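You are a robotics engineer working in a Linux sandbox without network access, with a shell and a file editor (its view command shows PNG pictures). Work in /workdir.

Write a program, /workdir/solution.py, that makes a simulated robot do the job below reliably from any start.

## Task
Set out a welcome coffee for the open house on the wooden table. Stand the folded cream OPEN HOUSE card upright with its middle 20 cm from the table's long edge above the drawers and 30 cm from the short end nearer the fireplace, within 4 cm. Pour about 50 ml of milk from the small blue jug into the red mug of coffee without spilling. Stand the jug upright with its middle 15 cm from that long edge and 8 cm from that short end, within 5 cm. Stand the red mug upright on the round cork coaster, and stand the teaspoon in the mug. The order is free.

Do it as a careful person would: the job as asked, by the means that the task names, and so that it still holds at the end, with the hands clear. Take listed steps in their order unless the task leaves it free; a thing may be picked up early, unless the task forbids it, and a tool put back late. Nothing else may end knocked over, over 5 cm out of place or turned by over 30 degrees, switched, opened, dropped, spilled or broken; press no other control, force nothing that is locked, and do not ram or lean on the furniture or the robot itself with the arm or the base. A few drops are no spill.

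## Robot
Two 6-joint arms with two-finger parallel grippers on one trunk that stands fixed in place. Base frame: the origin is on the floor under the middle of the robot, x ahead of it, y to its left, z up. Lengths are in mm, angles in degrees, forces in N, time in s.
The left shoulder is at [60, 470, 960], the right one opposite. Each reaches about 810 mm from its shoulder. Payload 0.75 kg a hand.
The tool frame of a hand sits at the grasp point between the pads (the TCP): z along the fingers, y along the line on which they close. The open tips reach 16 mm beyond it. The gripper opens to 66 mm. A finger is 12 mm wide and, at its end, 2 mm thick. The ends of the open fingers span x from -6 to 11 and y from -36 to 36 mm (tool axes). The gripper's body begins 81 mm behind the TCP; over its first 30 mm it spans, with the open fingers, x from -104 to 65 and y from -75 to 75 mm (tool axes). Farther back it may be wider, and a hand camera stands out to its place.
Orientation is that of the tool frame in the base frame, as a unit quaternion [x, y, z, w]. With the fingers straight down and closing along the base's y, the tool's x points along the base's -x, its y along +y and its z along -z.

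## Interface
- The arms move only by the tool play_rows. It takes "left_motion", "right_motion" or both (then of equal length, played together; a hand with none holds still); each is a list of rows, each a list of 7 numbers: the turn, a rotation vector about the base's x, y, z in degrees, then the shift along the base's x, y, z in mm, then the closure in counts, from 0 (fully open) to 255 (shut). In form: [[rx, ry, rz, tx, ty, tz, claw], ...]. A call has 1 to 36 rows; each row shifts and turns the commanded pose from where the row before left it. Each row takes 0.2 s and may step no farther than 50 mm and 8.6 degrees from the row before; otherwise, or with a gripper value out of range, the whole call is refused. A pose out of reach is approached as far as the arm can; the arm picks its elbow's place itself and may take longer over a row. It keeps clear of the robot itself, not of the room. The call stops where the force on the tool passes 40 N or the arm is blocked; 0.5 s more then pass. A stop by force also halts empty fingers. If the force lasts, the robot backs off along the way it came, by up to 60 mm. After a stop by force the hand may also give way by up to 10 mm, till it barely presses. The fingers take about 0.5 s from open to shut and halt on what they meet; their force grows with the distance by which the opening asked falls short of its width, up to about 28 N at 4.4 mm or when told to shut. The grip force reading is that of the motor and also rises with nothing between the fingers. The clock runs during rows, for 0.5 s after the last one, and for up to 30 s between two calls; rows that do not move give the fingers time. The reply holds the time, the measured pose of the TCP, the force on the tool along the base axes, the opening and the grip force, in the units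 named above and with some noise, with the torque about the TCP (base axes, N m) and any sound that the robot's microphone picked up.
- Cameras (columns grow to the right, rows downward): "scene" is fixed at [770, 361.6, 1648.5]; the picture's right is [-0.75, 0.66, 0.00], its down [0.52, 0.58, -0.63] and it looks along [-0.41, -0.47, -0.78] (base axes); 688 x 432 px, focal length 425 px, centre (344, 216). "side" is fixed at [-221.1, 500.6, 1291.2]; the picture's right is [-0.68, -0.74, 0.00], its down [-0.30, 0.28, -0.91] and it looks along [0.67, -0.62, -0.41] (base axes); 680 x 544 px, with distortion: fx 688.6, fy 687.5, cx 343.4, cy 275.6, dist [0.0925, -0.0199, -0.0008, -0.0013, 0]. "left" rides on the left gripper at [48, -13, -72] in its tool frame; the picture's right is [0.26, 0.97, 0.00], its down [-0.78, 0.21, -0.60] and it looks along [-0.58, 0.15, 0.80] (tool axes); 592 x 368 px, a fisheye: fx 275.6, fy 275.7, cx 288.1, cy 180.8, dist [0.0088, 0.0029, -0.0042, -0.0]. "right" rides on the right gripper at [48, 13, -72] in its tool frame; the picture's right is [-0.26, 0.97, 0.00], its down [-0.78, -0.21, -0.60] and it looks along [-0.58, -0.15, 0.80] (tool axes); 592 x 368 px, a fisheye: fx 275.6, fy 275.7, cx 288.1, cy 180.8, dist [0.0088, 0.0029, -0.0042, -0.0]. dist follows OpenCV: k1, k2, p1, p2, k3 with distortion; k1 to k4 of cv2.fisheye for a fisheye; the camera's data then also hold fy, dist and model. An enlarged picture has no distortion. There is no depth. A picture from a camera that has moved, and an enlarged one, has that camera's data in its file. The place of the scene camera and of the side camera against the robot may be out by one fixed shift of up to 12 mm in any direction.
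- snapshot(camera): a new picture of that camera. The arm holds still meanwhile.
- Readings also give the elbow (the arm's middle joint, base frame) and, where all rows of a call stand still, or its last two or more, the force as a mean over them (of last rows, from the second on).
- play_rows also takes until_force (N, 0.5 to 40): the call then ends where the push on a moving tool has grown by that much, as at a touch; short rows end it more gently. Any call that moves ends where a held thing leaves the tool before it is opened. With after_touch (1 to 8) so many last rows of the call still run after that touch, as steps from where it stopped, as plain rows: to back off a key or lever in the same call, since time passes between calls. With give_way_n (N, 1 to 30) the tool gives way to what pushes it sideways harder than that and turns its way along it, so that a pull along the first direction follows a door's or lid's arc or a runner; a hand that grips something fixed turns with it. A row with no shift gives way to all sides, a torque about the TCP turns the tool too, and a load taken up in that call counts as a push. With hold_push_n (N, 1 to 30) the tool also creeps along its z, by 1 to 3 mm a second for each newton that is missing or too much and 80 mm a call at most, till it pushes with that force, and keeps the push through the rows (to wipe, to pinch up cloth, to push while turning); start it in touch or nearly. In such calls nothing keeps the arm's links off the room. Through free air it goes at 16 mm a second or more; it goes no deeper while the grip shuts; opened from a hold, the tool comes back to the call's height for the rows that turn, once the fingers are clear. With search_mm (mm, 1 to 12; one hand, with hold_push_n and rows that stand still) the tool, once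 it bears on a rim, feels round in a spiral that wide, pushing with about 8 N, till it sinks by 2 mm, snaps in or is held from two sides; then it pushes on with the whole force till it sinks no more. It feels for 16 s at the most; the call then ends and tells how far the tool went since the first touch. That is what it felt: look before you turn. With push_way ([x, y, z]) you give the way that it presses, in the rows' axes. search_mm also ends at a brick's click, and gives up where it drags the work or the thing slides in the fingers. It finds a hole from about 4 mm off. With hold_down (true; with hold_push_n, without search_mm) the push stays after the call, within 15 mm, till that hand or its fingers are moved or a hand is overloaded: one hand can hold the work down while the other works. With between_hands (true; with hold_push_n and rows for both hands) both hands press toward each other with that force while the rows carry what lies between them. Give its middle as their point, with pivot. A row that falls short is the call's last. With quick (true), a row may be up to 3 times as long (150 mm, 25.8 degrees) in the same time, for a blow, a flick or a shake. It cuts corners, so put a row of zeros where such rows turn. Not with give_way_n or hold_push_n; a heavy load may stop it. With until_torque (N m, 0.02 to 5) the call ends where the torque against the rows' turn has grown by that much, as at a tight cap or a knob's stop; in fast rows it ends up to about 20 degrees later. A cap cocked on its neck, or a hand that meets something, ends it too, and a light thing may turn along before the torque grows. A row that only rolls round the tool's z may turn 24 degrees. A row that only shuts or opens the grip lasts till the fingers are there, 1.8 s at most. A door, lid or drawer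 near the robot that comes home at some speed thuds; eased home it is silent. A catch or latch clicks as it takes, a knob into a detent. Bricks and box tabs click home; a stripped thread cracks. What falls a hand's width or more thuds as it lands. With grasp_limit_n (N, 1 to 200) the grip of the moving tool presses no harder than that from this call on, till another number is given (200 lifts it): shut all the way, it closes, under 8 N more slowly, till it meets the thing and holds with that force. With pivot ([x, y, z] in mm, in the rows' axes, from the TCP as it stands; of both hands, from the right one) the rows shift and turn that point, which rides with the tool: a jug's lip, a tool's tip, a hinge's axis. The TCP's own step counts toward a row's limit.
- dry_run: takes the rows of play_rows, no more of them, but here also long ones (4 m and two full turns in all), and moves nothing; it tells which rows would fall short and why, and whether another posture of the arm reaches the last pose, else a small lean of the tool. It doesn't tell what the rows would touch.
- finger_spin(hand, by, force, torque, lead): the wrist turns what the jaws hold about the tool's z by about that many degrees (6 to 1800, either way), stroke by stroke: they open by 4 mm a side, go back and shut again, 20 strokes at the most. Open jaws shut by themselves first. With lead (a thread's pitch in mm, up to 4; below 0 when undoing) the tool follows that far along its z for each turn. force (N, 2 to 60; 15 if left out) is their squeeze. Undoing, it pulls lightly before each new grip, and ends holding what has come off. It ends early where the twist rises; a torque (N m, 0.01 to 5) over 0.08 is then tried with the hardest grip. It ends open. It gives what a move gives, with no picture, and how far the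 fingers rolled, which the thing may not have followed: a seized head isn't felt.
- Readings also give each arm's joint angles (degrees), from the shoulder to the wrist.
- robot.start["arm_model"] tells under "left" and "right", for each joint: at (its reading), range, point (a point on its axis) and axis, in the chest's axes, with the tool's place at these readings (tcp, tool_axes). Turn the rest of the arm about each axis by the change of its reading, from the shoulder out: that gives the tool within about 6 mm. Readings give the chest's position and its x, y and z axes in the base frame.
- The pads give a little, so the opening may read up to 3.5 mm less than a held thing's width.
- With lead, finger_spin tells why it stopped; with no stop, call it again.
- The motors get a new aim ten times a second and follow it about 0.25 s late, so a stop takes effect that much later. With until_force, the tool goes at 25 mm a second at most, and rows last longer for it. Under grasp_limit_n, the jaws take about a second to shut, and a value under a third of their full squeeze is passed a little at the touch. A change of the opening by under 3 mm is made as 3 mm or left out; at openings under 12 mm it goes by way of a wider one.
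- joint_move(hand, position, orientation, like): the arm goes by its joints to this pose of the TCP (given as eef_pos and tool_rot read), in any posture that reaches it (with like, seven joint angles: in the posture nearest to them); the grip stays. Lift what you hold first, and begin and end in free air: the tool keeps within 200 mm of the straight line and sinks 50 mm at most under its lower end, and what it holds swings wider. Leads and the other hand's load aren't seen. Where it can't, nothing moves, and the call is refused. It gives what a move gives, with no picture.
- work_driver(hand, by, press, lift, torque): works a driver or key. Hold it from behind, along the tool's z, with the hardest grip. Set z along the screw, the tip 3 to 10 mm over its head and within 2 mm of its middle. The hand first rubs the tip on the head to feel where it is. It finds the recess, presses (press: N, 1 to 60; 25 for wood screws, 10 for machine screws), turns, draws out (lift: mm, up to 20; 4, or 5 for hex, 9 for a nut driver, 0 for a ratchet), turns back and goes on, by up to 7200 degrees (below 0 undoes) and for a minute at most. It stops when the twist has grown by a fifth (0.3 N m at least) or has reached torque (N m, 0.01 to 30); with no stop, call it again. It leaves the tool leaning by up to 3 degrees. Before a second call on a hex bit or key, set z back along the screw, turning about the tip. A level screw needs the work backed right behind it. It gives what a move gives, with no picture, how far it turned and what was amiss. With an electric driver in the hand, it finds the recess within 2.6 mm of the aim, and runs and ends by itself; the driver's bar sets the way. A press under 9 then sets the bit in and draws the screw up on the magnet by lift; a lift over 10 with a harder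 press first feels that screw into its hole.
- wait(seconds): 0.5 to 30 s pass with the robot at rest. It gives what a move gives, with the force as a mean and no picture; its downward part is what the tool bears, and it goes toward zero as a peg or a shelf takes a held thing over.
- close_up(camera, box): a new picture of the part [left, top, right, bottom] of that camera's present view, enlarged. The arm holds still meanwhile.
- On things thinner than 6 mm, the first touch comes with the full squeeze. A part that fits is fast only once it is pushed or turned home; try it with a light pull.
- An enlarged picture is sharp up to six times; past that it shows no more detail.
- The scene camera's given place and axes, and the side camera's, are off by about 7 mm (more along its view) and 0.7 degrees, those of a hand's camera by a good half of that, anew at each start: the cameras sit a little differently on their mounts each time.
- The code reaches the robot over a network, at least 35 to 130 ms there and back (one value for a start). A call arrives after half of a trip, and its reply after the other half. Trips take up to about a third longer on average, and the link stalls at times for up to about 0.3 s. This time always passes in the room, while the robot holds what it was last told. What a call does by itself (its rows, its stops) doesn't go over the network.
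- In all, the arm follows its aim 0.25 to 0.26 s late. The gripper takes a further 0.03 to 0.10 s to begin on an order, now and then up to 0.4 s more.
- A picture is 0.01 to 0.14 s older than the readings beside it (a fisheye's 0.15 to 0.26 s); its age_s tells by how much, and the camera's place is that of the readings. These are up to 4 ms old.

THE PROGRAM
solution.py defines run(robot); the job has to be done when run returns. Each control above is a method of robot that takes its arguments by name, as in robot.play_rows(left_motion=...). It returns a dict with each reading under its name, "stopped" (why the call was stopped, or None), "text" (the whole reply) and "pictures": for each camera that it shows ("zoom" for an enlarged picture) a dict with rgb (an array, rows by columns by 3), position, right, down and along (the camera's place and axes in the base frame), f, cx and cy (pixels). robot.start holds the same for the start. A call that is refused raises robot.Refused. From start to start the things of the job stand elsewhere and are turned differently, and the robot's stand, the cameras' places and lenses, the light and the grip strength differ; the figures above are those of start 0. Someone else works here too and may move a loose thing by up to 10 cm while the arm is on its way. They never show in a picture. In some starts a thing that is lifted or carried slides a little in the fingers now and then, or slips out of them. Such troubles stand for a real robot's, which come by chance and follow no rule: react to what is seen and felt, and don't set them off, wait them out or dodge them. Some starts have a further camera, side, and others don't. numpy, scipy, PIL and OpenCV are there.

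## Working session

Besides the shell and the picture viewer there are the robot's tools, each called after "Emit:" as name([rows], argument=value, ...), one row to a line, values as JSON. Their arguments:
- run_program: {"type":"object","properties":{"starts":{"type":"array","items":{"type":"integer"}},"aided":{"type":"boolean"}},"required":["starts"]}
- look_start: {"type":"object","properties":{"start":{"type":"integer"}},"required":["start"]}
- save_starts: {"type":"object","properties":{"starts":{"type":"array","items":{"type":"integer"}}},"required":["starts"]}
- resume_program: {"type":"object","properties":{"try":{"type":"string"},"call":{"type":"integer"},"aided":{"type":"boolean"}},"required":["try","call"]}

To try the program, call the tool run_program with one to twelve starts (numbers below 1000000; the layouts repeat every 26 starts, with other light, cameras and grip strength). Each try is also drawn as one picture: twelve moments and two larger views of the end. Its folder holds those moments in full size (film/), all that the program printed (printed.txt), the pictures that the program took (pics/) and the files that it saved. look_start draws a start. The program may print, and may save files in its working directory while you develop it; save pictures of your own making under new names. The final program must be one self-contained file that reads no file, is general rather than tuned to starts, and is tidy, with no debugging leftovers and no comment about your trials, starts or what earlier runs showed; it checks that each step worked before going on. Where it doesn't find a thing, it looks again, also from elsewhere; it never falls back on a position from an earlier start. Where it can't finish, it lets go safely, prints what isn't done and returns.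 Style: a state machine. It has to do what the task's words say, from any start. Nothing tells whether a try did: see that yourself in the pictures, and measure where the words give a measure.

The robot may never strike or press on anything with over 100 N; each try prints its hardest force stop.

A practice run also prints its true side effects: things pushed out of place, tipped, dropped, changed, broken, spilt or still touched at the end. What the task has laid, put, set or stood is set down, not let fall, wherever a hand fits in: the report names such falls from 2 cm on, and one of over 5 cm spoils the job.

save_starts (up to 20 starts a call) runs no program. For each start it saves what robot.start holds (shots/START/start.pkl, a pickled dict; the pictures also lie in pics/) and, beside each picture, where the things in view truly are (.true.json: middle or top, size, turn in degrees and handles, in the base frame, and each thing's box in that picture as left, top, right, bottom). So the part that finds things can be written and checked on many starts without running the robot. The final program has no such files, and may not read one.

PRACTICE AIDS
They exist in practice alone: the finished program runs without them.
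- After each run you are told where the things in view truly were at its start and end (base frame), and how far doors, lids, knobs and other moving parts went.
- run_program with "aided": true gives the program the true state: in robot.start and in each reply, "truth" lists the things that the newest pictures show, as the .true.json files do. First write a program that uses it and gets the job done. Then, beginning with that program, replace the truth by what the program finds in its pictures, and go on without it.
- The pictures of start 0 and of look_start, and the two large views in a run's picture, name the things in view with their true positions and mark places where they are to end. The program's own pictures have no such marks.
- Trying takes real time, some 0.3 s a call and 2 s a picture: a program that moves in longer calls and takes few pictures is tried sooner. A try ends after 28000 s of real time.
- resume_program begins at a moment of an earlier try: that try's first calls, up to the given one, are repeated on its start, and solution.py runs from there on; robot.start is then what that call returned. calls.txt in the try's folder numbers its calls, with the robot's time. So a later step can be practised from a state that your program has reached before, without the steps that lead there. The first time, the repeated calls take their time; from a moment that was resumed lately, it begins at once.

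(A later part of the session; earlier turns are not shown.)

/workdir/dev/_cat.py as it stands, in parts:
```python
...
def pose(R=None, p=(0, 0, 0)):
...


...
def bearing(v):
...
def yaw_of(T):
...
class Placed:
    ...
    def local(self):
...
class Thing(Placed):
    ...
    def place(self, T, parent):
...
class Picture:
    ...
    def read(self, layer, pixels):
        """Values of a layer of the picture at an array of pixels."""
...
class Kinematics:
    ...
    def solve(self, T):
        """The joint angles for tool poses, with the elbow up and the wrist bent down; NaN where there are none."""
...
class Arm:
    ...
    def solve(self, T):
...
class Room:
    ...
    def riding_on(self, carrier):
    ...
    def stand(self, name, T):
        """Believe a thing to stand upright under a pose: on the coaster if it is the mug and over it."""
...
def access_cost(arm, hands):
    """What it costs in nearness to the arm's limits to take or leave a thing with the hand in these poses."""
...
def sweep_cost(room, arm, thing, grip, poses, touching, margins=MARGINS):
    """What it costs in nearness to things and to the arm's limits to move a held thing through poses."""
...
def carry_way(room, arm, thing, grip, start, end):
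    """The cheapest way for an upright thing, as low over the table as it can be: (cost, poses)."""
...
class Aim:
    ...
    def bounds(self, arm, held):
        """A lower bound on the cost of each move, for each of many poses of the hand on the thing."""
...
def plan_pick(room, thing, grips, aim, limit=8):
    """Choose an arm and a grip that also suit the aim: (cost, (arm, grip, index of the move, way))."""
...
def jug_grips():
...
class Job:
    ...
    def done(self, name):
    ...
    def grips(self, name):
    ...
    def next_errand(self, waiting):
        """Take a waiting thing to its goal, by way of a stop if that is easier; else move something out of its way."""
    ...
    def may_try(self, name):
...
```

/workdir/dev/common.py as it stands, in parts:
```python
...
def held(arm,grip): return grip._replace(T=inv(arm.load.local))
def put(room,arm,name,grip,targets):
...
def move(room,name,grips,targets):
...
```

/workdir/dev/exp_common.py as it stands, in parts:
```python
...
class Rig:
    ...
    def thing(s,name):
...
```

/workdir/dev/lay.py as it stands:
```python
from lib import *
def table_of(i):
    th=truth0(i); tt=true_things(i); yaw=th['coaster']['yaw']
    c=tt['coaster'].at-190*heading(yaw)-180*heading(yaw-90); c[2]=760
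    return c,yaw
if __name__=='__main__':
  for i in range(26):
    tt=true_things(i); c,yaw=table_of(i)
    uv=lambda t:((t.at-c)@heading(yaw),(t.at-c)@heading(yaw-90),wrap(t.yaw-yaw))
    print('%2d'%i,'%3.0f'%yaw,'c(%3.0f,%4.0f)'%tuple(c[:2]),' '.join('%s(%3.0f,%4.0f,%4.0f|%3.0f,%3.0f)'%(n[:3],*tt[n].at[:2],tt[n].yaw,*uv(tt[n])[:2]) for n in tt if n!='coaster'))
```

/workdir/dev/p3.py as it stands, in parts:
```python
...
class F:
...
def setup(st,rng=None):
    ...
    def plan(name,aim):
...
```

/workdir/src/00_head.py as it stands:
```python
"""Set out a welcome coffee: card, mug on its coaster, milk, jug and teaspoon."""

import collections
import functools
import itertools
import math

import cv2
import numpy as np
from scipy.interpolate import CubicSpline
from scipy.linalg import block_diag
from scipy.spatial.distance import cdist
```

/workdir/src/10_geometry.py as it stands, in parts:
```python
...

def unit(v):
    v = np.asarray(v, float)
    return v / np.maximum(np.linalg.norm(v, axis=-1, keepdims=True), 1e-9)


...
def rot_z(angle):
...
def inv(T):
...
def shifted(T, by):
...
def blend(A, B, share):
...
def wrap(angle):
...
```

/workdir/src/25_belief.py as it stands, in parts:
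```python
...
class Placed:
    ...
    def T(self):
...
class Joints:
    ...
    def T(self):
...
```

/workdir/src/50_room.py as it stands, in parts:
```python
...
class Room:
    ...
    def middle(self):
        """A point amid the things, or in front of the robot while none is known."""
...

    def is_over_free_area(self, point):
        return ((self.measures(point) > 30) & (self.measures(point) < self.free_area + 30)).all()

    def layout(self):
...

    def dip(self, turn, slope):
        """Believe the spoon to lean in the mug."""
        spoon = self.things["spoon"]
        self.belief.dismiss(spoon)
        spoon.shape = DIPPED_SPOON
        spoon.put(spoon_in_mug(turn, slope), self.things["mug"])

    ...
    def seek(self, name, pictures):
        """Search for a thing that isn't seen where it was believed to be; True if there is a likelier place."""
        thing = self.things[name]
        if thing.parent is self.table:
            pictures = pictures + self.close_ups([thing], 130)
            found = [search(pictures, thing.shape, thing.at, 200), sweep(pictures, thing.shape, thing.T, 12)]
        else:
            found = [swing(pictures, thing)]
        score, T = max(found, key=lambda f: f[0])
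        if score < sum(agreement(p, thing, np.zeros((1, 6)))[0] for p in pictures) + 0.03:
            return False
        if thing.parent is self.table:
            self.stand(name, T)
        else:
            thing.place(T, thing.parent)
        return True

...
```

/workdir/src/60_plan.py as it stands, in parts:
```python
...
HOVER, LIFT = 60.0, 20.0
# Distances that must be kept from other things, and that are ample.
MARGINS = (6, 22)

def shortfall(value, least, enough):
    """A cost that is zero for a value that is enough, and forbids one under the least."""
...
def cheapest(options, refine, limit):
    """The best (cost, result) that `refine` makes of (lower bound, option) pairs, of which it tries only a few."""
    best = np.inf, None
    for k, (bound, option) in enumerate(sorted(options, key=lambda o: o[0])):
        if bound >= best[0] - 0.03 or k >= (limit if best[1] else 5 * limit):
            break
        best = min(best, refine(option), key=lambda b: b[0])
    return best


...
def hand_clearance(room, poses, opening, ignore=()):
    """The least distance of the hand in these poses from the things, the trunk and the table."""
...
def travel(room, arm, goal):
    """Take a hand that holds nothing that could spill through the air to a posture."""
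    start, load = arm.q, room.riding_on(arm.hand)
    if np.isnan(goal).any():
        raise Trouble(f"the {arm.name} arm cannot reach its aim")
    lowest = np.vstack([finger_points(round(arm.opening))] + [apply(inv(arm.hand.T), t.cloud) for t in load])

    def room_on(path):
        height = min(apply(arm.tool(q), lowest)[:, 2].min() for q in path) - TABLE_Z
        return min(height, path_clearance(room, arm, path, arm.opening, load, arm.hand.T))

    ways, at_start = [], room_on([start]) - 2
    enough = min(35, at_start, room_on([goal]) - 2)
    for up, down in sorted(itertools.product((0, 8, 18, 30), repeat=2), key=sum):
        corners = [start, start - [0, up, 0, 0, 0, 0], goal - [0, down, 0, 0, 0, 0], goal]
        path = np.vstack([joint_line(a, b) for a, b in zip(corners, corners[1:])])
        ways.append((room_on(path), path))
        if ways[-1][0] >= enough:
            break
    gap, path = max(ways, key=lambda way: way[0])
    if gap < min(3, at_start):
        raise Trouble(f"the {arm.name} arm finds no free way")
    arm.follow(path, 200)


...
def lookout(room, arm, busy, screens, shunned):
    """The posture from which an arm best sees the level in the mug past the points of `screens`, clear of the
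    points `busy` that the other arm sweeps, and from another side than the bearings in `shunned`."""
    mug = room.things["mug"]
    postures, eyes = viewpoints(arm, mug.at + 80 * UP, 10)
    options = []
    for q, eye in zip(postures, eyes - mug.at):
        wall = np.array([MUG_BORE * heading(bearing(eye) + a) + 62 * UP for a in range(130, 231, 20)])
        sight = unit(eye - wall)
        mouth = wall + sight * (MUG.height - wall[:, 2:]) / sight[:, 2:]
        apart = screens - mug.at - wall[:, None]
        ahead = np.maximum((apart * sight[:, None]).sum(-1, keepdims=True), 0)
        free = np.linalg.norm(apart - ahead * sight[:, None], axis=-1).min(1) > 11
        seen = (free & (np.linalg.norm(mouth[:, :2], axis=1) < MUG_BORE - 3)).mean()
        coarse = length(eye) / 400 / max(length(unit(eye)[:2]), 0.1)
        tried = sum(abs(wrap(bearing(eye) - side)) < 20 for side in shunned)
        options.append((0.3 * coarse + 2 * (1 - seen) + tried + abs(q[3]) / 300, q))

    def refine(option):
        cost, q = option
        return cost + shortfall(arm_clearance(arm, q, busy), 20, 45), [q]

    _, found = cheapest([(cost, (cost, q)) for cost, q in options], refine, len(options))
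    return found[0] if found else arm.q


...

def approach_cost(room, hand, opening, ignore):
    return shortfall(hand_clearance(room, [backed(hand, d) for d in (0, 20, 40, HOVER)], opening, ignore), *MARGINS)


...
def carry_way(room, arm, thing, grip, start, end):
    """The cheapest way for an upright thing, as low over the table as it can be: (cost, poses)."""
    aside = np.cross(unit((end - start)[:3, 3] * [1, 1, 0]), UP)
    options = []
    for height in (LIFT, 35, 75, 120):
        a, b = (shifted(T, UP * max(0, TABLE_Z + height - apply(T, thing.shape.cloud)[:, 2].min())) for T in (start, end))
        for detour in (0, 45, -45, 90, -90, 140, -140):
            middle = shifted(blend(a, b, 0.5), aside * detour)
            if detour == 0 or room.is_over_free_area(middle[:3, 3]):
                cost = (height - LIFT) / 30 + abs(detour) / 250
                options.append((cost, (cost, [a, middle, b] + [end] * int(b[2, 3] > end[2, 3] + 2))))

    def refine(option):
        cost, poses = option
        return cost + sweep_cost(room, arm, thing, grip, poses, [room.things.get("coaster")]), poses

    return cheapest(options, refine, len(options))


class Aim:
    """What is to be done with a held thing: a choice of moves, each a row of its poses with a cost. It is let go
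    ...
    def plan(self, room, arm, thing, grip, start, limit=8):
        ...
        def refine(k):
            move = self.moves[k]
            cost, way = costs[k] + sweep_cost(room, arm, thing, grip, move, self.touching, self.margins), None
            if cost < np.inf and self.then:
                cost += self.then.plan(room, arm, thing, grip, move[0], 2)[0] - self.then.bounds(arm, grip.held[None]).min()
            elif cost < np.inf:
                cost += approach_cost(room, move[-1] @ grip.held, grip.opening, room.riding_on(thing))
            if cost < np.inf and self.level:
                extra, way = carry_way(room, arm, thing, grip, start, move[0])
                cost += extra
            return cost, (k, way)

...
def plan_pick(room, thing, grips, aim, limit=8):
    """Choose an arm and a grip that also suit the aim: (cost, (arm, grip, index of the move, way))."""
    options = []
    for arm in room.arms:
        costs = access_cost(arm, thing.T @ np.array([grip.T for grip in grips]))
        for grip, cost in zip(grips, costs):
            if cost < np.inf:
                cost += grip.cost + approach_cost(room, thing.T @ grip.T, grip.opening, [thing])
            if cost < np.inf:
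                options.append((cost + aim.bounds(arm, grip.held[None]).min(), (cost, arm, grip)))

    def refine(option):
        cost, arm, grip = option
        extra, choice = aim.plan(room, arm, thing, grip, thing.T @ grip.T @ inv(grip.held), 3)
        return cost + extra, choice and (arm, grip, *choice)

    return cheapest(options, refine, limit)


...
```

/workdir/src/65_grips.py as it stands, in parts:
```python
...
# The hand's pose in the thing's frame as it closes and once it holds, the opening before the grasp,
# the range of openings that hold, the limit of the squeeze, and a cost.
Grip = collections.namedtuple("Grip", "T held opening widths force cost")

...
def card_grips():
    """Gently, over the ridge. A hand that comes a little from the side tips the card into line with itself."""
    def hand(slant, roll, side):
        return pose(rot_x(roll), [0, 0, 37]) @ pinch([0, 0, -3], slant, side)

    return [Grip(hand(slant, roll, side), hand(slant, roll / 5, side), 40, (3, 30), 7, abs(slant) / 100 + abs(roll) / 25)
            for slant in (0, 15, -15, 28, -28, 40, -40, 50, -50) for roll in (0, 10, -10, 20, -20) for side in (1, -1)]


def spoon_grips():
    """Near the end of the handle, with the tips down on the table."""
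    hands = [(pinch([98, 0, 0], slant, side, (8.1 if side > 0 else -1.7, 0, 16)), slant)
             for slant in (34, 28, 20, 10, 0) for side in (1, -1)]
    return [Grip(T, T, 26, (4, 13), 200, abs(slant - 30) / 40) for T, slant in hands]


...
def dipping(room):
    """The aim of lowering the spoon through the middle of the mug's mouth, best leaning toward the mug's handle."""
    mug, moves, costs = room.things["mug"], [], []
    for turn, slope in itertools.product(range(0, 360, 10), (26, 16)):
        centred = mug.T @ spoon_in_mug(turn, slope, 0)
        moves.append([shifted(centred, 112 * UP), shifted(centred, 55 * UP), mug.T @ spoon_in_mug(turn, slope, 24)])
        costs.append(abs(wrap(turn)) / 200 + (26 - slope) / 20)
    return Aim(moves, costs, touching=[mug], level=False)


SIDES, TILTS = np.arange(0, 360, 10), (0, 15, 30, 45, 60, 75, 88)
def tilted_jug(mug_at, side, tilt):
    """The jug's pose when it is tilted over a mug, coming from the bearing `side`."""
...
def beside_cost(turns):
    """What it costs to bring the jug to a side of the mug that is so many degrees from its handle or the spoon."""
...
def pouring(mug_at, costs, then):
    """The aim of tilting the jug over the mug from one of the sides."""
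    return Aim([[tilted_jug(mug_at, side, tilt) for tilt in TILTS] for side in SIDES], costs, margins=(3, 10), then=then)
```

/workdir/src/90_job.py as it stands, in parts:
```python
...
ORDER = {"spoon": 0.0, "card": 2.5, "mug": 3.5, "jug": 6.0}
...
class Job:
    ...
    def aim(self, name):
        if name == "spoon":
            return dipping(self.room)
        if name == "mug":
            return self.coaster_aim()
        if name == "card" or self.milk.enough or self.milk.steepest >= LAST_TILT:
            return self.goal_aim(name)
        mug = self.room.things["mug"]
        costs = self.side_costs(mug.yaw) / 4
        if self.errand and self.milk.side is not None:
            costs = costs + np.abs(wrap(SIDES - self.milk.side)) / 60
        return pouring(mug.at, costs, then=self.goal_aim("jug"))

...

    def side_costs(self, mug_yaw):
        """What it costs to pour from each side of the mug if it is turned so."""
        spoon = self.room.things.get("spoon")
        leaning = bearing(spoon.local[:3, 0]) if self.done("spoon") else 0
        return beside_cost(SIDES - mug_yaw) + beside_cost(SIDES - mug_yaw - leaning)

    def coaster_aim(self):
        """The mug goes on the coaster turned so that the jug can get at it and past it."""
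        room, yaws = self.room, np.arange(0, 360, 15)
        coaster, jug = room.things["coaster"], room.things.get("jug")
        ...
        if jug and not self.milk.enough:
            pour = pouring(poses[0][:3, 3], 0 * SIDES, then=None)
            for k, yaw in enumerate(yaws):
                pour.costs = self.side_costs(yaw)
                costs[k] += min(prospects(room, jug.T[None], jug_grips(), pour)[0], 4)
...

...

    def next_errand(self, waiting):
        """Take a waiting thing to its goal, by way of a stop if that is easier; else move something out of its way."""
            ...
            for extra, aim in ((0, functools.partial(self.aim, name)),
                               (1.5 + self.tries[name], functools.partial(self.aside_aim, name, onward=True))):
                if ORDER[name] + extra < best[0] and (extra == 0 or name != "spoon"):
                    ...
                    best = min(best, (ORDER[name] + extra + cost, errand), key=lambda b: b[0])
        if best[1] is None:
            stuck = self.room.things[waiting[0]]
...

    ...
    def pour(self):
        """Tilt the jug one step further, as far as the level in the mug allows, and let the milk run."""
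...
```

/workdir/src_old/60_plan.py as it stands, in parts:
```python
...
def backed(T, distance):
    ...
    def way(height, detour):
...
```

```bash
cd /workdir; python - <<'E'
def sub(path, old, new, count=1):
    s=open(path).read(); assert old in s, (path, old[:60]); open(path,'w').write(s.replace(old,new,count))
sub('src/60_plan.py','''def approach_cost(room, hand, opening, ignore):
    return shortfall(hand_clearance(room, [backed(hand, d) for d in (0, 20, 40, HOVER)], opening, ignore), *MARGINS)
''','''def approach_cost(room, hand, grip, ignore):
    """What it costs in nearness to things for the open hand to come to a pose, or to leave it."""
    gap = hand_clearance(room, [backed(hand, d) for d in (0, 20, 40, HOVER)], grip.opening, ignore)
    return shortfall(gap, *grip.margins)
''')
sub('src/60_plan.py','approach_cost(room, move[-1] @ grip.held, grip.opening, room.riding_on(thing))','approach_cost(room, move[-1] @ grip.held, grip, room.riding_on(thing))')
sub('src/60_plan.py','approach_cost(room, thing.T @ grip.T, grip.opening, [thing])','approach_cost(room, thing.T @ grip.T, grip, [thing])')
sub('src/60_plan.py','''# Distances that must be kept from other things, and that are ample.
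MARGINS = (6, 22)''','''# Distances from other things that must be kept, and that are ample: as a rule, and for fine work.
MARGINS, FINE_MARGINS = (6, 22), (3, 11)''')
sub('src/65_grips.py','''the limit of the squeeze, and a cost.
Grip = collections.namedtuple("Grip", "T held opening widths force cost")''','''the limit of the squeeze, a cost, and the margins to other things.
Grip = collections.namedtuple("Grip", "T held opening widths force cost margins", defaults=[MARGINS])''')
sub('src/65_grips.py','Grip(T, T, 26, (4, 13), 200, abs(slant - 30) / 40)','Grip(T, T, 23, (4, 13), 200, abs(slant - 20) / 60, FINE_MARGINS)')
sub('src/65_grips.py','return Aim(moves, costs, touching=[mug], level=False)','return Aim(moves, costs, touching=[mug], margins=FINE_MARGINS, level=False)')
sub('src/65_grips.py','margins=(3, 10)','margins=FINE_MARGINS')
E
cd dev; export OMP_NUM_THREADS=1; python -c "import lib"; (timeout 550 python p3.py "range(0,13)" > /tmp/a.txt 2>&1 & timeout 550 python p3.py "range(13,26)" > /tmp/b.txt 2>&1; wait); cat /tmp/a.txt /tmp/b.txt
```

```text
 0 | spo l 1.5 b120 | mug l 0.6 h23 | car r 2.0 h19 lean25/16 ASIDE off161 | car r 3.1 h20 lean50/0 off22 | jug l 0.4 h20 ASIDE | jug l 0.3 h20 ASIDE | jug l 0.3 h20 ASIDE | jug l 0.3 h20 ASIDE | jug l 0.3 h20 ASIDE t36
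 1 | spo l 0.6 b-10 | mug l 0.0 h23 | car l 1.9 h20 lean28/0 off0 | jug l 1.0 h23 side240 off0 t4
 2 | spo l 0.5 b-0 | mug l 0.0 h23 | car l 1.0 h20 lean18/8 off0 | jug l 0.1 h20 ASIDE | jug l 1.6 h23 side270 off0 t14
 3 | spo l 0.7 b30 | car l 0.8 h20 lean28/0 off0 | mug l 0.1 h23 | jug l 1.4 h23 side230 off0 t12
 4 | spo l 0.8 b-20 | car r 1.1 h20 lean40/0 off11 | mug l 0.1 h23 | jug l 1.3 h23 side230 off0 t5
 5 | spo l 0.7 b30 | mug l 0.1 h23 | car r 0.8 h20 lean28/0 ASIDE off149 | car l 0.3 h20 lean15/0 off0 | jug l 1.3 h23 side240 off0 t10
 6 | spo l 0.7 b20 | car l 0.5 h20 lean40/0 off0 | mug l 0.1 h23 | jug l 1.3 h23 side220 off0 t6
 7 | spo r 0.7 b20 | car r 0.0 h20 lean0/0 off0 | mug r 0.0 h23 | jug r 0.9 h23 side120 off0 t14
 8 | spo l 1.0 b-70 | mug l 0.1 h23 | car l 0.8 h20 lean28/0 ASIDE off145 | car l 1.1 h20 lean15/0 off0 | jug l 1.4 h23 side260 off0 t9
 9 | spo l 0.6 b10 | car l 0.7 h20 lean28/0 off0 | mug l 0.1 h23 | jug l 0.1 h20 ASIDE | jug l 0.0 h20 ASIDE | jug l 0.0 h20 ASIDE | jug l 0.0 h20 ASIDE | jug l 0.0 h20 ASIDE | jug l 0.0 h20 ASIDE t81
10 | spo l 0.8 b-40 | mug l 0.1 h23 | car l 1.7 h20 lean20/16 off11 | jug l 1.0 h23 side240 off0 t8
11 | spo r 0.7 b30 | car r 0.0 h20 lean0/0 off0 | mug r 0.0 h23 | jug r 0.9 h23 side130 off0 t13
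12 | spo l 0.6 b10 | car l 1.0 h20 lean18/8 off0 | mug l 0.1 h23 | jug l 0.1 h20 ASIDE | jug l 0.0 h20 ASIDE | jug l 0.0 h20 ASIDE | jug l 0.0 h20 ASIDE | jug l 0.0 h20 ASIDE | jug l 0.0 h20 ASIDE t83
13 | spo l 0.6 b10 | car l 1.0 h20 lean40/0 off0 | mug l 0.1 h23 | jug l 1.1 h23 side230 off0 t6
14 | spo l 0.8 b40 | mug l 0.2 h23 | car r 1.5 h20 lean30/8 ASIDE off145 | car l 1.2 h20 lean15/0 off0 | jug l 0.1 h20 ASIDE | jug l 0.0 h20 ASIDE | jug l 0.0 h20 ASIDE | jug l 0.0 h20 ASIDE | jug l 4.8 h23 side50 off0 t65
15 | spo l 0.5 b-0 | car l 0.8 h20 lean30/8 off0 | mug l 0.0 h23 | jug l 1.4 h23 side260 off0 t5
16 | spo l 1.0 b-80 | mug l 0.2 h23 | car r 1.9 h20 lean51/8 ASIDE off110 | car l 1.6 h20 lean10/8 off11 | jug l 0.8 h23 side240 off0 t7
17 | spo l 0.6 b10 | mug l 0.0 h23 | car l 1.8 h19 lean20/16 off11 | jug l 1.3 h23 side240 off0 t8
18 | spo l 0.6 b10 | mug l 0.0 h23 | car l 2.6 h19 lean44/16 off11 | jug l 1.0 h23 side240 off0 t5
19 | spo l 0.6 b-0 | mug l 0.0 h23 | car r 1.7 h20 lean50/0 ASIDE off145 | car l 0.3 h20 lean15/0 off0 | jug l 1.4 h23 side270 off0 t20
20 | spo l 0.6 b0 | car l 0.7 h20 lean18/8 off0 | mug l 0.0 h23 | jug l 0.7 h23 side240 off0 t4
21 | spo l 0.5 b-0 | car l 0.9 h20 lean50/0 off0 | mug l 0.2 h23 | jug l 1.5 h23 side270 off0 t7
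22 | spo l 0.6 b-10 | mug l 0.0 h23 | car l 1.7 h20 lean25/16 off0 | jug l 1.3 h23 side240 off0 t9
23 | spo l 0.5 b0 | car l 0.5 h20 lean40/0 off0 | mug l 0.2 h23 | jug l 1.1 h23 side250 off0 t5
24 | spo l 0.9 b70 | mug l 0.2 h23 | car l 0.9 h20 lean18/8 off0 | jug l 1.4 h23 side220 off0 t9
25 | spo l 0.9 b70 | mug l 0.2 h23 | car l 0.7 h20 lean15/0 off0 | jug l 1.4 h23 side220 off0 t10
```

```bash
cd /workdir/dev; export OMP_NUM_THREADS=1; cat > p4.py <<'E'
from p3 import *
def upto(st,stop):
    job=setup(st); room=job.room
    for _ in range(9):
        waiting=[n for n in ORDER if job.may_try(n) and not job.done(n)]
        if waiting==stop: return job
        e=job.next_errand(waiting); job.tries[e.name]+=1; move=e.aim().moves[e.move]
        if e.name=='spoon': T=inv(room.things['mug'].T)@move[-1]; room.dip(bearing(T[:3,0]),31)
        else: room.stand(e.name,move[-1])
if __name__=='__main__':
  for st in eval(sys.argv[1]):
    job=upto(st,['jug']); room=job.room; jug=room.things['jug']; mug=room.things['mug']; arm=room.arms[0]; aim=job.aim('jug')
    print(st,'mug yaw',mug.yaw,'spoon',room.things['spoon'].yaw,'jug',jug.at,jug.yaw,'card',room.things['card'].at)
    for (turn,slant,side),g in zip(itertools.product((40,-40),(0,10,-10,20,-20),(1,-1)),jug_grips()):
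        a=access_cost(arm,jug.T@g.T); ap=approach_cost(room,jug.T@g.T,g,[jug]); b=aim.bounds(arm,g.held[None])[0]
        out=''
        if a+ap<np.inf:
          for k in np.argsort(b)[:5]:
            if b[k]<np.inf: out+=' %d:b%.1f s%.1f w%.1f t%.1f |'%(SIDES[k],b[k],sweep_cost(room,arm,jug,g,aim.moves[k],(),aim.margins),carry_way(room,arm,jug,g,jug.T,aim.moves[k,0])[0],aim.then.plan(room,arm,jug,g,aim.moves[k,0],2)[0])
        print('  ',turn,slant,side,'acc %.1f app %.1f q5 %.0f'%(a,ap,arm.solve(jug.T@g.T)[5]),out)
E
python p4.py "[9,0]"
```

```text
9 mug yaw -120.00000000000001 spoon -110.00000000000003 jug [272.7 169.6 760. ] 41.0 card [544.9 120.2 760. ]
   40 0 1 acc 0.0 app 0.0 q5 42  10:b0.0 s0.3 w3.7 t3.6 | 20:b0.0 s0.3 w3.5 t3.4 | 30:b0.0 s0.3 w3.5 t3.4 | 40:b0.0 s0.7 w3.5 t3.4 | 50:b0.0 sinf w3.0 t3.4 |
   40 0 -1 acc 0.0 app 0.0 q5 -137  60:b0.0 sinf w3.5 t3.4 | 50:b0.1 sinf w3.0 t3.4 | 350:b0.3 sinf winf tinf | 70:b0.4 sinf w2.8 t0.3 | 40:b0.6 sinf w3.9 t3.8 |
   40 10 1 acc 0.0 app 0.0 q5 54  10:b0.0 s0.3 w3.6 t3.4 | 20:b0.0 s0.3 w3.5 t3.4 | 30:b0.0 s0.3 w3.5 t3.4 | 40:b0.0 s0.5 w3.5 t3.4 | 50:b0.0 sinf w3.0 t3.4 |
   40 10 -1 acc 0.0 app 0.0 q5 -125  50:b0.0 sinf w3.0 t3.4 | 60:b0.0 sinf w3.5 t3.4 | 70:b0.2 sinf w2.8 t0.3 | 310:b0.4 sinf winf tinf | 40:b0.4 s1.2 w3.8 t3.7 |
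   40 -10 1 acc 0.0 app 0.0 q5 34  30:b0.0 s0.3 w3.8 t3.7 | 40:b0.0 s0.5 w3.5 t3.4 | 50:b0.0 s0.8 w3.0 t3.4 | 20:b0.1 s0.3 winf tinf | 60:b0.1 sinf w3.5 t3.4 |
   40 -10 -1 acc 0.0 app 0.0 q5 -145  60:b0.1 sinf w3.5 t3.4 | 50:b0.1 sinf w3.1 t3.4 | 40:b0.7 s1.3 w4.0 t3.9 | 70:b0.7 s1.3 w2.8 t0.3 | 280:b1.0 sinf winf tinf |
   40 20 1 acc 0.0 app 0.0 q5 73  30:b0.0 sinf w3.5 t3.4 | 60:b0.0 sinf w3.5 t3.4 | 50:b0.0 sinf w3.0 t3.4 | 40:b0.0 sinf w3.5 t3.4 | 20:b0.0 sinf w3.5 t3.4 |
   40 20 -1 acc 0.0 app 0.0 q5 -106  60:b0.0 sinf w3.5 t3.4 | 50:b0.0 sinf w3.0 t3.4 | 70:b0.1 sinf w2.8 t0.3 | 40:b0.2 sinf w3.7 t3.6 | 320:b0.2 sinf winf t3.6 |
   40 -20 1 acc 0.0 app 0.0 q5 30  50:b0.0 s0.3 w3.0 t3.5 | 40:b0.1 s0.3 winf tinf | 60:b0.3 s0.5 w3.5 t3.4 |
   40 -20 -1 acc 0.0 app 0.0 q5 -150  50:b0.2 s0.4 w3.2 t3.5 | 60:b0.3 s0.5 w3.5 t3.4 | 40:b0.7 s0.9 winf tinf | 210:b0.9 s0.4 w0.9 t0.9 | 200:b1.0 s0.5 w0.1 t0.3 |
   -40 0 1 acc 0.0 app 0.0 q5 -37  30:b0.0 s0.3 w3.5 t3.4 | 20:b0.0 s0.3 w4.5 t4.4 | 50:b0.0 sinf w3.0 t3.4 | 40:b0.0 s0.3 w3.5 t3.5 | 10:b0.0 s0.3 winf tinf |
   -40 0 -1 acc 0.0 app 0.0 q5 142  300:b0.6 s0.4 winf tinf | 290:b0.7 s0.4 winf tinf | 0:b0.8 sinf winf tinf | 280:b0.9 sinf winf t4.8 | 310:b0.9 sinf winf tinf |
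   -40 10 1 acc 0.0 app 0.0 q5 -48  30:b0.0 s0.3 w3.5 t3.4 | 20:b0.0 s0.3 w3.9 t3.8 | 50:b0.0 s0.3 w3.0 t3.4 | 40:b0.0 s0.3 w3.5 t3.4 | 60:b0.0 s0.3 w3.5 t3.4 |
   -40 10 -1 acc 0.0 app 0.0 q5 132  270:b1.2 sinf winf tinf | 260:b1.5 sinf winf t4.7 | 230:b1.6 sinf winf t3.9 | 250:b1.8 sinf winf tinf | 240:b1.8 sinf winf t4.1 |
   -40 -10 1 acc 0.0 app 0.0 q5 -31  30:b0.0 sinf w3.9 t3.8 | 40:b0.0 sinf w3.5 t3.6 | 20:b0.0 s0.3 winf tinf | 10:b0.0 s0.3 winf tinf | 0:b0.1 s0.7 winf tinf |
   -40 -10 -1 acc 0.0 app 0.0 q5 148  330:b0.5 sinf winf tinf | 60:b0.6 sinf w3.5 t3.4 | 290:b0.8 s0.5 w4.4 t4.6 | 0:b0.9 sinf winf tinf | 280:b0.9 sinf winf t4.7 |
   -40 20 1 acc 0.0 app 0.0 q5 -64  30:b0.0 s0.3 w3.5 t3.4 | 20:b0.0 s0.3 w3.6 t3.6 | 50:b0.0 s0.3 w3.0 t3.4 | 40:b0.0 s0.3 w3.5 t3.4 | 60:b0.0 s0.3 w3.5 t3.4 |
   -40 20 -1 acc 0.0 app 0.0 q5 115  240:b1.8 sinf winf t4.2 | 250:b1.8 sinf winf tinf | 230:b1.9 sinf winf t3.9 |
   -40 -20 1 acc 0.0 app 0.0 q5 -28  350:b0.0 sinf winf tinf | 340:b0.0 sinf winf t3.7 | 0:b0.1 sinf winf tinf | 30:b0.1 sinf winf tinf | 20:b0.1 sinf winf tinf |
   -40 -20 -1 acc 0.0 app 0.0 q5 152  330:b0.6 sinf winf t3.6 | 50:b0.6 sinf w3.0 t3.9 | 320:b0.9 sinf winf t3.6 | 280:b1.1 sinf winf t4.7 | 270:b1.2 sinf w4.4 t4.8 |
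0 mug yaw 135.0 spoon -105.00000000000001 jug [367.6 112.6 760. ] 45.0 card [614.9  27.2 760. ]
   40 0 1 acc 0.0 app 0.0 q5 41  50:b0.7 sinf w1.1 tinf |
   40 0 -1 acc 0.0 app 0.0 q5 -138  50:b0.6 sinf w1.0 tinf |
   40 10 1 acc 0.0 app 0.0 q5 50  40:b0.1 s0.6 w4.2 t4.3 | 30:b0.3 s0.4 winf tinf | 50:b0.4 sinf w1.0 t3.5 | 60:b1.1 sinf w0.7 t3.0 |
   40 10 -1 acc 0.0 app 0.0 q5 -129  40:b0.3 s0.6 w3.7 t3.7 | 50:b0.4 sinf w1.0 t3.5 | 60:b1.0 sinf w1.0 t3.0 |
   40 -10 1 acc 0.0 app 0.0 q5 36 
   40 -10 -1 acc 0.0 app 0.0 q5 -143 
   40 20 1 acc 0.0 app 0.0 q5 63  20:b0.1 sinf w3.9 t4.0 | 30:b0.1 sinf w3.5 t3.6 | 40:b0.1 sinf w3.5 t3.5 | 50:b0.3 sinf w1.0 t3.5 | 10:b0.3 sinf winf tinf |
   40 20 -1 acc 0.0 app 0.0 q5 -115  40:b0.2 sinf w3.5 t3.6 | 50:b0.3 sinf w1.0 t3.5 | 60:b0.6 sinf w1.0 t3.0 |
   40 -20 1 acc 0.0 app 0.0 q5 33  230:b0.9 sinf w1.8 t0.7 | 240:b1.1 sinf winf t1.1 | 220:b1.6 sinf winf t0.5 |
   40 -20 -1 acc 0.0 app 0.0 q5 -147  230:b0.9 sinf winf t0.7 | 240:b1.0 sinf winf t1.1 |
   -40 0 1 acc 0.0 app 0.0 q5 -38  240:b1.1 sinf winf t1.1 |
   -40 0 -1 acc 0.0 app 0.0 q5 141  240:b1.2 sinf w1.1 t1.3 |
   -40 10 1 acc 0.0 app 0.0 q5 -45 
   -40 10 -1 acc 0.0 app 0.0 q5 134  50:b0.9 s0.8 w1.6 tinf |
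   -40 -10 1 acc 0.0 app 0.0 q5 -34  240:b1.0 sinf winf t1.1 | 230:b1.2 sinf winf t0.7 | 250:b1.4 sinf winf tinf |
   -40 -10 -1 acc 0.0 app 0.0 q5 146  240:b1.0 sinf w0.8 t1.0 | 250:b1.0 sinf winf tinf | 230:b1.3 sinf w0.3 t0.7 | 260:b1.6 sinf winf tinf |
   -40 20 1 acc 0.0 app 0.0 q5 -57  50:b0.2 s0.3 w1.0 tinf | 60:b0.6 s0.6 w1.0 t3.1 |
   -40 20 -1 acc 0.0 app 0.0 q5 122  50:b0.4 s0.4 w1.0 tinf | 60:b0.5 s0.5 w1.0 t3.1 |
   -40 -20 1 acc 0.0 app 0.0 q5 -32  240:b0.9 sinf winf t1.1 | 230:b1.0 sinf winf t0.7 | 250:b1.2 sinf winf tinf | 280:b1.3 sinf winf tinf | 220:b1.5 sinf w0.1 t0.6 |
   -40 -20 -1 acc 0.0 app 0.0 q5 148  270:b0.9 sinf winf t2.0 | 240:b0.9 sinf w0.8 t1.0 | 250:b1.0 sinf winf tinf | 260:b1.0 sinf winf tinf | 230:b1.0 sinf w0.3 t0.7 |
```

```bash
cd /workdir; python - <<'E'
def sub(path, old, new, count=1):
    s=open(path).read(); assert old in s, (path, old[:60]); open(path,'w').write(s.replace(old,new,count))
sub('src/50_room.py','''    def is_over_free_area(self, point):
        return ((self.measures(point) > 30) & (self.measures(point) < self.free_area + 30)).all()
''','''    def beyond_free_area(self, points):
        """How far points lie toward the table's clutter, or too near its edge."""
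        measures = self.measures(points)
        return np.maximum(measures - self.free_area - 30, 3 * (30 - measures)).max(-1).clip(0)
''')
sub('src/60_plan.py','''            if detour == 0 or room.is_over_free_area(middle[:3, 3]):
                cost = (height - LIFT) / 30 + abs(detour) / 250
''','''            beyond = room.beyond_free_area(middle[:3, 3]) * (detour != 0)
            if beyond < 1.5 * height:
                cost = (height - LIFT) / 30 + abs(detour) / 250 + beyond / 100
''')
sub('src/90_job.py','''        costs = self.side_costs(mug.yaw) / 4
''','''        costs = self.side_costs(mug.T) / 4
''')
sub('src/90_job.py','''    def side_costs(self, mug_yaw):
        """What it costs to pour from each side of the mug if it is turned so."""
        spoon = self.room.things.get("spoon")
        leaning = bearing(spoon.local[:3, 0]) if self.done("spoon") else 0
        return beside_cost(SIDES - mug_yaw) + beside_cost(SIDES - mug_yaw - leaning)
''','''    def side_costs(self, mug):
        """What it costs to pour from each side of a mug in this pose."""
        leaning = bearing(self.room.things["spoon"].local[:3, 0]) if self.done("spoon") else 0
        beyond = self.room.beyond_free_area(np.array([tilted_jug(mug[:3, 3], side, 0)[:3, 3] for side in SIDES]))
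        return beside_cost(SIDES - yaw_of(mug)) + beside_cost(SIDES - yaw_of(mug) - leaning) + beyond / 20
''')
sub('src/90_job.py','''            for k, yaw in enumerate(yaws):
                pour.costs = self.side_costs(yaw)''','''            for k, T in enumerate(poses):
                pour.costs = self.side_costs(T)''')
sub('src/90_job.py','(1.5 + self.tries[name], functools','(0.9 + 1.5 * self.tries[name], functools')
sub('src/65_grips.py','abs(slant) / 100 + abs(roll) / 25)','(slant / 70) ** 2 + abs(roll) / 20)')
E
cd dev; export OMP_NUM_THREADS=1; python -c "import lib"; (timeout 550 python p3.py "range(0,13)" > /tmp/a.txt 2>&1 & timeout 550 python p3.py "range(13,26)" > /tmp/b.txt 2>&1; wait); cat /tmp/a.txt /tmp/b.txt
```

```text
 0 | spo l 1.5 b120 | mug l 0.7 h23 | car r 2.0 h19 lean25/16 ASIDE off161 | car r 0.6 h20 lean28/0 ASIDE off161 | car r 3.1 h20 lean50/0 off22 | jug l 0.3 h20 ASIDE | jug l 1.6 h23 side250 off0 t14
 1 | spo l 0.6 b-10 | mug l 0.0 h23 | car l 0.7 h20 lean40/0 ASIDE off110 | car l 0.2 h20 lean15/0 off0 | jug l 0.1 h20 ASIDE | jug l 1.1 h23 side240 off0 t10
 2 | spo l 0.5 b-0 | mug l 0.0 h23 | car l 1.0 h20 lean18/8 off0 | jug l 0.1 h20 ASIDE | jug l 1.6 h23 side270 off0 t22
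 3 | spo l 0.7 b30 | car l 0.7 h20 lean28/0 off0 | mug l 0.1 h23 | jug l 0.8 h23 side240 off0 t4
 4 | spo l 0.8 b-20 | mug l 0.0 h23 | car r 1.0 h20 lean40/0 off11 | jug l 0.0 h20 ASIDE | jug l 1.3 h23 side230 off0 t8
 5 | spo l 0.7 b30 | mug l 0.1 h23 | car r 0.6 h20 lean28/0 ASIDE off149 | car l 0.2 h20 lean15/0 off0 | jug l 0.1 h20 ASIDE | jug l 1.2 h23 side240 off0 t13
 6 | spo l 0.7 b20 | car l 0.4 h20 lean40/0 off0 | mug l 0.1 h23 | jug l 0.0 h20 ASIDE | jug l 1.3 h23 side220 off0 t9
 7 | spo r 0.7 b20 | car r 0.0 h20 lean0/0 off0 | mug r 0.0 h23 | jug r 0.9 h23 side120 off0 t10
 8 | spo l 1.0 b-70 | mug l 0.1 h23 | car l 0.6 h20 lean28/0 ASIDE off145 | car l 1.0 h20 lean15/0 off0 | jug l 0.0 h20 ASIDE | jug l 1.4 h23 side260 off0 t12
 9 | spo l 0.6 b10 | car l 0.6 h20 lean28/0 off0 | mug l 0.3 h23 | jug l 0.3 h20 ASIDE | jug l 0.2 h20 ASIDE | jug l 4.1 h23 side290 off0 t22
10 | spo l 0.8 b-40 | mug l 0.1 h23 | car r 0.5 h20 lean28/0 ASIDE off145 | car l 0.3 h20 lean15/0 off0 | jug l 0.1 h20 ASIDE | jug l 1.0 h23 side240 off0 t7
11 | spo r 0.7 b30 | car r 0.0 h20 lean0/0 off0 | mug r 0.0 h23 | jug r 0.9 h23 side130 off0 t7
12 | spo l 0.6 b10 | car l 1.0 h20 lean15/0 off0 | mug l 0.3 h23 | jug l 0.3 h20 ASIDE | jug l 0.2 h20 ASIDE | jug l 4.1 h23 side290 off0 t21
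13 | spo l 0.6 b10 | car l 1.0 h20 lean40/0 off0 | mug l 0.1 h23 | jug l 0.1 h20 ASIDE | jug l 1.1 h23 side230 off0 t6
14 | spo l 0.8 b40 | mug l 0.5 h23 | car r 1.3 h20 lean30/8 ASIDE off145 | car l 0.2 h20 lean15/0 off0 | jug l 0.1 h20 ASIDE | jug l 1.4 h23 side250 off0 t19
15 | spo l 0.5 b-0 | car l 0.8 h20 lean30/8 off0 | mug l 0.0 h23 | jug l 0.1 h20 ASIDE | jug l 1.4 h23 side260 off0 t12
16 | spo l 1.0 b-80 | mug l 0.1 h23 | car r 1.8 h20 lean50/0 ASIDE off145 | car l 0.1 h20 lean15/0 ASIDE off145 | car l 2.8 h35 lean15/0 off0 | jug l 0.8 h23 side240 off0 t10
17 | spo l 0.6 b10 | mug l 0.0 h23 | car r 0.5 h20 lean28/0 ASIDE off149 | car l 1.2 h20 lean28/0 off0 | jug l 0.1 h20 ASIDE | jug l 1.2 h23 side240 off0 t15
18 | spo l 0.6 b10 | mug l 0.0 h23 | car l 1.7 h20 lean41/8 ASIDE off110 | car l 1.2 h20 lean28/0 off0 | jug l 0.1 h20 ASIDE | jug l 1.0 h23 side240 off0 t11
19 | spo l 0.6 b-0 | mug l 0.0 h23 | car r 1.6 h20 lean50/0 ASIDE off145 | car l 0.2 h20 lean15/0 off0 | jug l 0.1 h20 ASIDE | jug l 1.4 h23 side270 off0 t23
20 | spo l 0.6 b0 | car l 0.7 h20 lean15/0 off0 | mug l 0.0 h23 | jug l 0.7 h23 side240 off0 t3
21 | spo l 0.5 b-0 | car l 0.9 h20 lean50/0 off0 | mug l 0.2 h23 | jug l 0.1 h20 ASIDE | jug l 1.4 h23 side270 off0 t11
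22 | spo l 0.6 b-10 | mug l 0.0 h23 | car l 1.8 h20 lean25/16 off0 | jug l 0.1 h20 ASIDE | jug l 1.7 h23 side270 off0 t15
23 | spo l 0.5 b0 | car l 0.4 h20 lean40/0 off0 | mug l 0.2 h23 | jug l 0.1 h20 ASIDE | jug l 1.1 h23 side250 off0 t8
24 | spo l 0.9 b70 | mug l 0.2 h23 | car l 0.9 h20 lean18/8 off0 | jug l 0.1 h20 ASIDE | jug l 1.5 h23 side240 off0 t15
25 | spo l 0.9 b70 | mug l 0.2 h23 | car l 0.6 h20 lean15/0 off0 | jug l 0.1 h20 ASIDE | jug l 1.5 h23 side240 off0 t15
```

```bash
cd /workdir; python - <<'E'
def sub(path, old, new, count=1):
    s=open(path).read(); assert old in s, (path, old[:60]); open(path,'w').write(s.replace(old,new,count))
sub('src/60_plan.py','''        for detour in (0, 45, -45, 90, -90, 140, -140):
            middle = shifted(blend(a, b, 0.5), aside * detour)
''','''        for detour, spin in itertools.product((0, 45, -45, 90, -90, 140, -140), spins):
            middle = shifted(blend(a, b, 0.5) @ pose(rot_z(spin)), aside * detour)
''')
sub('src/60_plan.py','''abs(detour) / 250 + beyond / 100''','''abs(detour) / 250 + beyond / 100 + spin / 900''')
sub('src/60_plan.py','''    options = []
    for height in (LIFT''','''    # A wide turn may have to go the long way round, for the wrist's sake.
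    spins = (0, 180) if abs(wrap(yaw_of(end) - yaw_of(start))) > 60 else (0,)
    options = []
    for height in (LIFT''')
sub('src/50_room.py','''    def dip(self''','''    @contextlib.contextmanager
    def supposing(self, name, T):
        """Take a standing thing to be elsewhere for a while."""
        thing = self.things[name]
        real = thing.local
        thing.place(T, self.table)
        yield
        thing.put(real, self.table)

    def dip(self''')
sub('src/00_head.py','import functools\n','import contextlib\nimport functools\n')
s=open('src/90_job.py').read()
a=s.index('    def next_errand'); b=s.index('        if best[1] is None:')
s=s[:a]+'''    def plan_by_stop(self, name):
        """The errand that takes a thing to a stop on the way, with the cost of both stages."""
        cost, errand = self.plan(name, functools.partial(self.aside_aim, name, onward=True))
        if errand:
            with self.room.supposing(name, errand.aim().moves[errand.move, -1]):
                cost += 0.3 + self.tries[name] + min(self.plan(name, functools.partial(self.aim, name))[0], 9)
        return cost, errand

    def next_errand(self, waiting):
        """Take a waiting thing to its goal, by way of a stop if that is easier; else move something out of its way."""
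        best = np.inf, None
        for name in waiting:
            if ORDER[name] < best[0]:
                cost, errand = self.plan(name, functools.partial(self.aim, name))
                if cost > 1.4 and name != "spoon":
                    cost, errand = min((cost, errand), self.plan_by_stop(name), key=first)
                best = min(best, (ORDER[name] + cost, errand), key=first)
'''+s[b:]
open('src/90_job.py','w').write(s)
s=open('src/60_plan.py').read()
s=s.replace('key=lambda o: o[0]','key=first').replace('key=lambda b: b[0]','key=first').replace('key=lambda way: way[0]','key=first')
open('src/60_plan.py','w').write(s)
for f in ('30_vision','50_room'):
    s=open(f'src/{f}.py').read().replace('key=lambda f: f[0]','key=first'); open(f'src/{f}.py','w').write(s)
sub('src/10_geometry.py','''def unit(v):''','''def first(pair):
    return pair[0]


def unit(v):''')
E
cd dev; export OMP_NUM_THREADS=1; python -c "import lib"; (timeout 550 python p3.py "range(0,13)" > /tmp/a.txt 2>&1 & timeout 550 python p3.py "range(13,26)" > /tmp/b.txt 2>&1; wait); cat /tmp/a.txt /tmp/b.txt
```

```text
 0 | spo l 1.5 b120 | mug l 0.7 h23 | car r 4.8 h18 lean53/16 off22 | jug l 1.7 h23 side250 off0 t17
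 1 | spo l 0.6 b-10 | mug l 0.0 h23 | car l 0.7 h20 lean40/0 ASIDE off110 | car l 0.2 h20 lean15/0 off0 | jug l 1.0 h23 side240 off0 t6
 2 | spo l 0.5 b-0 | mug l 0.0 h23 | car l 1.0 h20 lean18/8 off0 | jug l 1.6 h23 side250 off0 t15
 3 | spo l 0.7 b30 | car l 0.7 h20 lean28/0 off0 | mug l 0.1 h23 | jug l 0.8 h23 side240 off0 t3
 4 | spo l 0.8 b-20 | mug l 0.0 h23 | car r 1.0 h20 lean40/0 off11 | jug l 1.3 h23 side230 off0 t4
 5 | spo l 0.7 b30 | mug l 0.1 h23 | car r 0.6 h20 lean28/0 ASIDE off149 | car l 0.2 h20 lean15/0 off0 | jug l 1.3 h23 side240 off0 t11
 6 | spo l 0.7 b20 | car l 0.4 h20 lean40/0 off0 | mug l 0.1 h23 | jug l 1.3 h23 side220 off0 t5
 7 | spo r 0.7 b20 | car r 0.0 h20 lean0/0 off0 | mug r 0.0 h23 | jug r 0.9 h23 side120 off0 t3
 8 | spo l 1.0 b-70 | mug l 0.1 h23 | car l 0.6 h20 lean28/0 ASIDE off145 | car l 1.0 h20 lean15/0 off0 | jug l 1.4 h23 side230 off0 t10
 9 | spo l 0.6 b10 | car l 0.6 h20 lean28/0 off0 | mug l 0.3 h23 | jug l 4.3 h23 side300 off0 t14
10 | spo l 0.8 b-40 | mug l 0.1 h23 | car r 0.5 h20 lean28/0 ASIDE off145 | car l 0.3 h20 lean15/0 off0 | jug l 1.0 h23 side240 off0 t7
11 | spo r 0.7 b30 | car r 0.0 h20 lean0/0 off0 | mug r 0.0 h23 | jug r 0.9 h23 side130 off0 t4
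12 | spo l 0.6 b10 | car l 1.0 h20 lean15/0 off0 | mug l 0.3 h23 | jug l 4.2 h23 side290 off0 t13
13 | spo l 0.6 b10 | car l 1.0 h20 lean40/0 off0 | mug l 0.1 h23 | jug l 1.1 h23 side230 off0 t5
14 | spo l 0.8 b40 | mug l 0.5 h23 | car r 1.3 h20 lean30/8 ASIDE off145 | car l 0.2 h20 lean15/0 off0 | jug l 1.4 h23 side250 off0 t12
15 | spo l 0.5 b-0 | car l 0.8 h20 lean30/8 off0 | mug l 0.0 h23 | jug l 1.3 h23 side240 off0 t4
16 | spo l 1.0 b-80 | mug l 0.1 h23 | car r 3.4 h20 lean50/0 off22 | jug l 0.8 h23 side240 off0 t8
17 | spo l 0.6 b10 | mug l 0.0 h23 | car r 0.5 h20 lean28/0 ASIDE off149 | car l 1.2 h20 lean28/0 off0 | jug l 1.3 h23 side240 off0 t11
18 | spo l 0.6 b10 | mug l 0.0 h23 | car l 2.7 h19 lean44/16 off11 | jug l 1.0 h23 side240 off0 t8
19 | spo l 0.6 b-0 | mug l 0.0 h23 | car r 1.6 h20 lean50/0 ASIDE off145 | car l 0.2 h20 lean15/0 off0 | jug l 1.4 h23 side270 off0 t17
20 | spo l 0.6 b0 | car l 0.7 h20 lean15/0 off0 | mug l 0.0 h23 | jug l 0.7 h23 side240 off0 t3
21 | spo l 0.5 b-0 | car l 0.9 h20 lean50/0 off0 | mug l 0.2 h23 | jug l 1.5 h23 side270 off0 t9
22 | spo l 0.6 b-10 | mug l 0.0 h23 | car l 1.8 h20 lean25/16 off0 | jug l 1.3 h23 side240 off0 t8
23 | spo l 0.5 b0 | car l 0.4 h20 lean40/0 off0 | mug l 0.2 h23 | jug l 1.1 h23 side240 off0 t4
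24 | spo l 0.9 b70 | mug l 0.2 h23 | car l 0.9 h20 lean18/8 off0 | jug l 1.4 h23 side230 off0 t7
25 | spo l 0.9 b70 | mug l 0.2 h23 | car l 0.6 h20 lean15/0 off0 | jug l 1.4 h23 side240 off0 t10
```

```bash
cd /workdir/dev; export OMP_NUM_THREADS=1; cat > p5.py <<'E'
from p4 import *
job=upto(9,['mug','jug']); room=job.room; aim=job.aim('mug'); mug=room.things['mug']
print(mug.yaw,room.things['spoon'].yaw)
for k in range(0,24,1):
    one=Aim(aim.moves[k:k+1],[0],aim.touching); c,_=plan_pick(room,mug,job.grips('mug'),one)
    with room.supposing('mug',aim.moves[k,-1]):
        cj,e=job.plan('jug',functools.partial(job.aim,'jug')) if k%2==0 else (np.nan,None)
    print(k*15,'aimcost %.1f carry %.1f jug %.1f'%(aim.costs[k],c,cj),e and SIDES[e.move])
E
python p5.py
```

```text
-164.0 -154.0
0 aimcost 0.0 carry 0.4 jug 1.3 240
15 aimcost 0.0 carry 0.4 jug nan None
30 aimcost 0.0 carry 0.4 jug 1.4 270
45 aimcost 0.0 carry 0.4 jug nan None
60 aimcost 0.0 carry 0.3 jug 1.5 250
75 aimcost 0.0 carry 0.3 jug nan None
90 aimcost 0.1 carry 0.3 jug 1.4 230
105 aimcost 0.1 carry 0.2 jug nan None
120 aimcost 0.2 carry 0.2 jug 1.4 230
135 aimcost 0.3 carry 0.2 jug nan None
150 aimcost 0.4 carry 0.1 jug 1.8 270
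165 aimcost 0.4 carry 0.1 jug nan None
180 aimcost 0.3 carry 0.0 jug 4.1 270
195 aimcost 0.4 carry 0.0 jug nan None
210 aimcost 0.3 carry 0.0 jug 3.6 290
225 aimcost 0.3 carry 0.1 jug nan None
240 aimcost 0.4 carry 0.1 jug 5.3 210
255 aimcost 0.8 carry 0.1 jug nan None
270 aimcost 1.5 carry 0.2 jug 1.7 210
285 aimcost 1.1 carry 0.2 jug nan None
300 aimcost 0.7 carry 0.3 jug 1.4 230
315 aimcost 0.3 carry 0.3 jug nan None
330 aimcost 0.5 carry 0.3 jug 1.2 240
345 aimcost 0.2 carry 0.4 jug nan None
```

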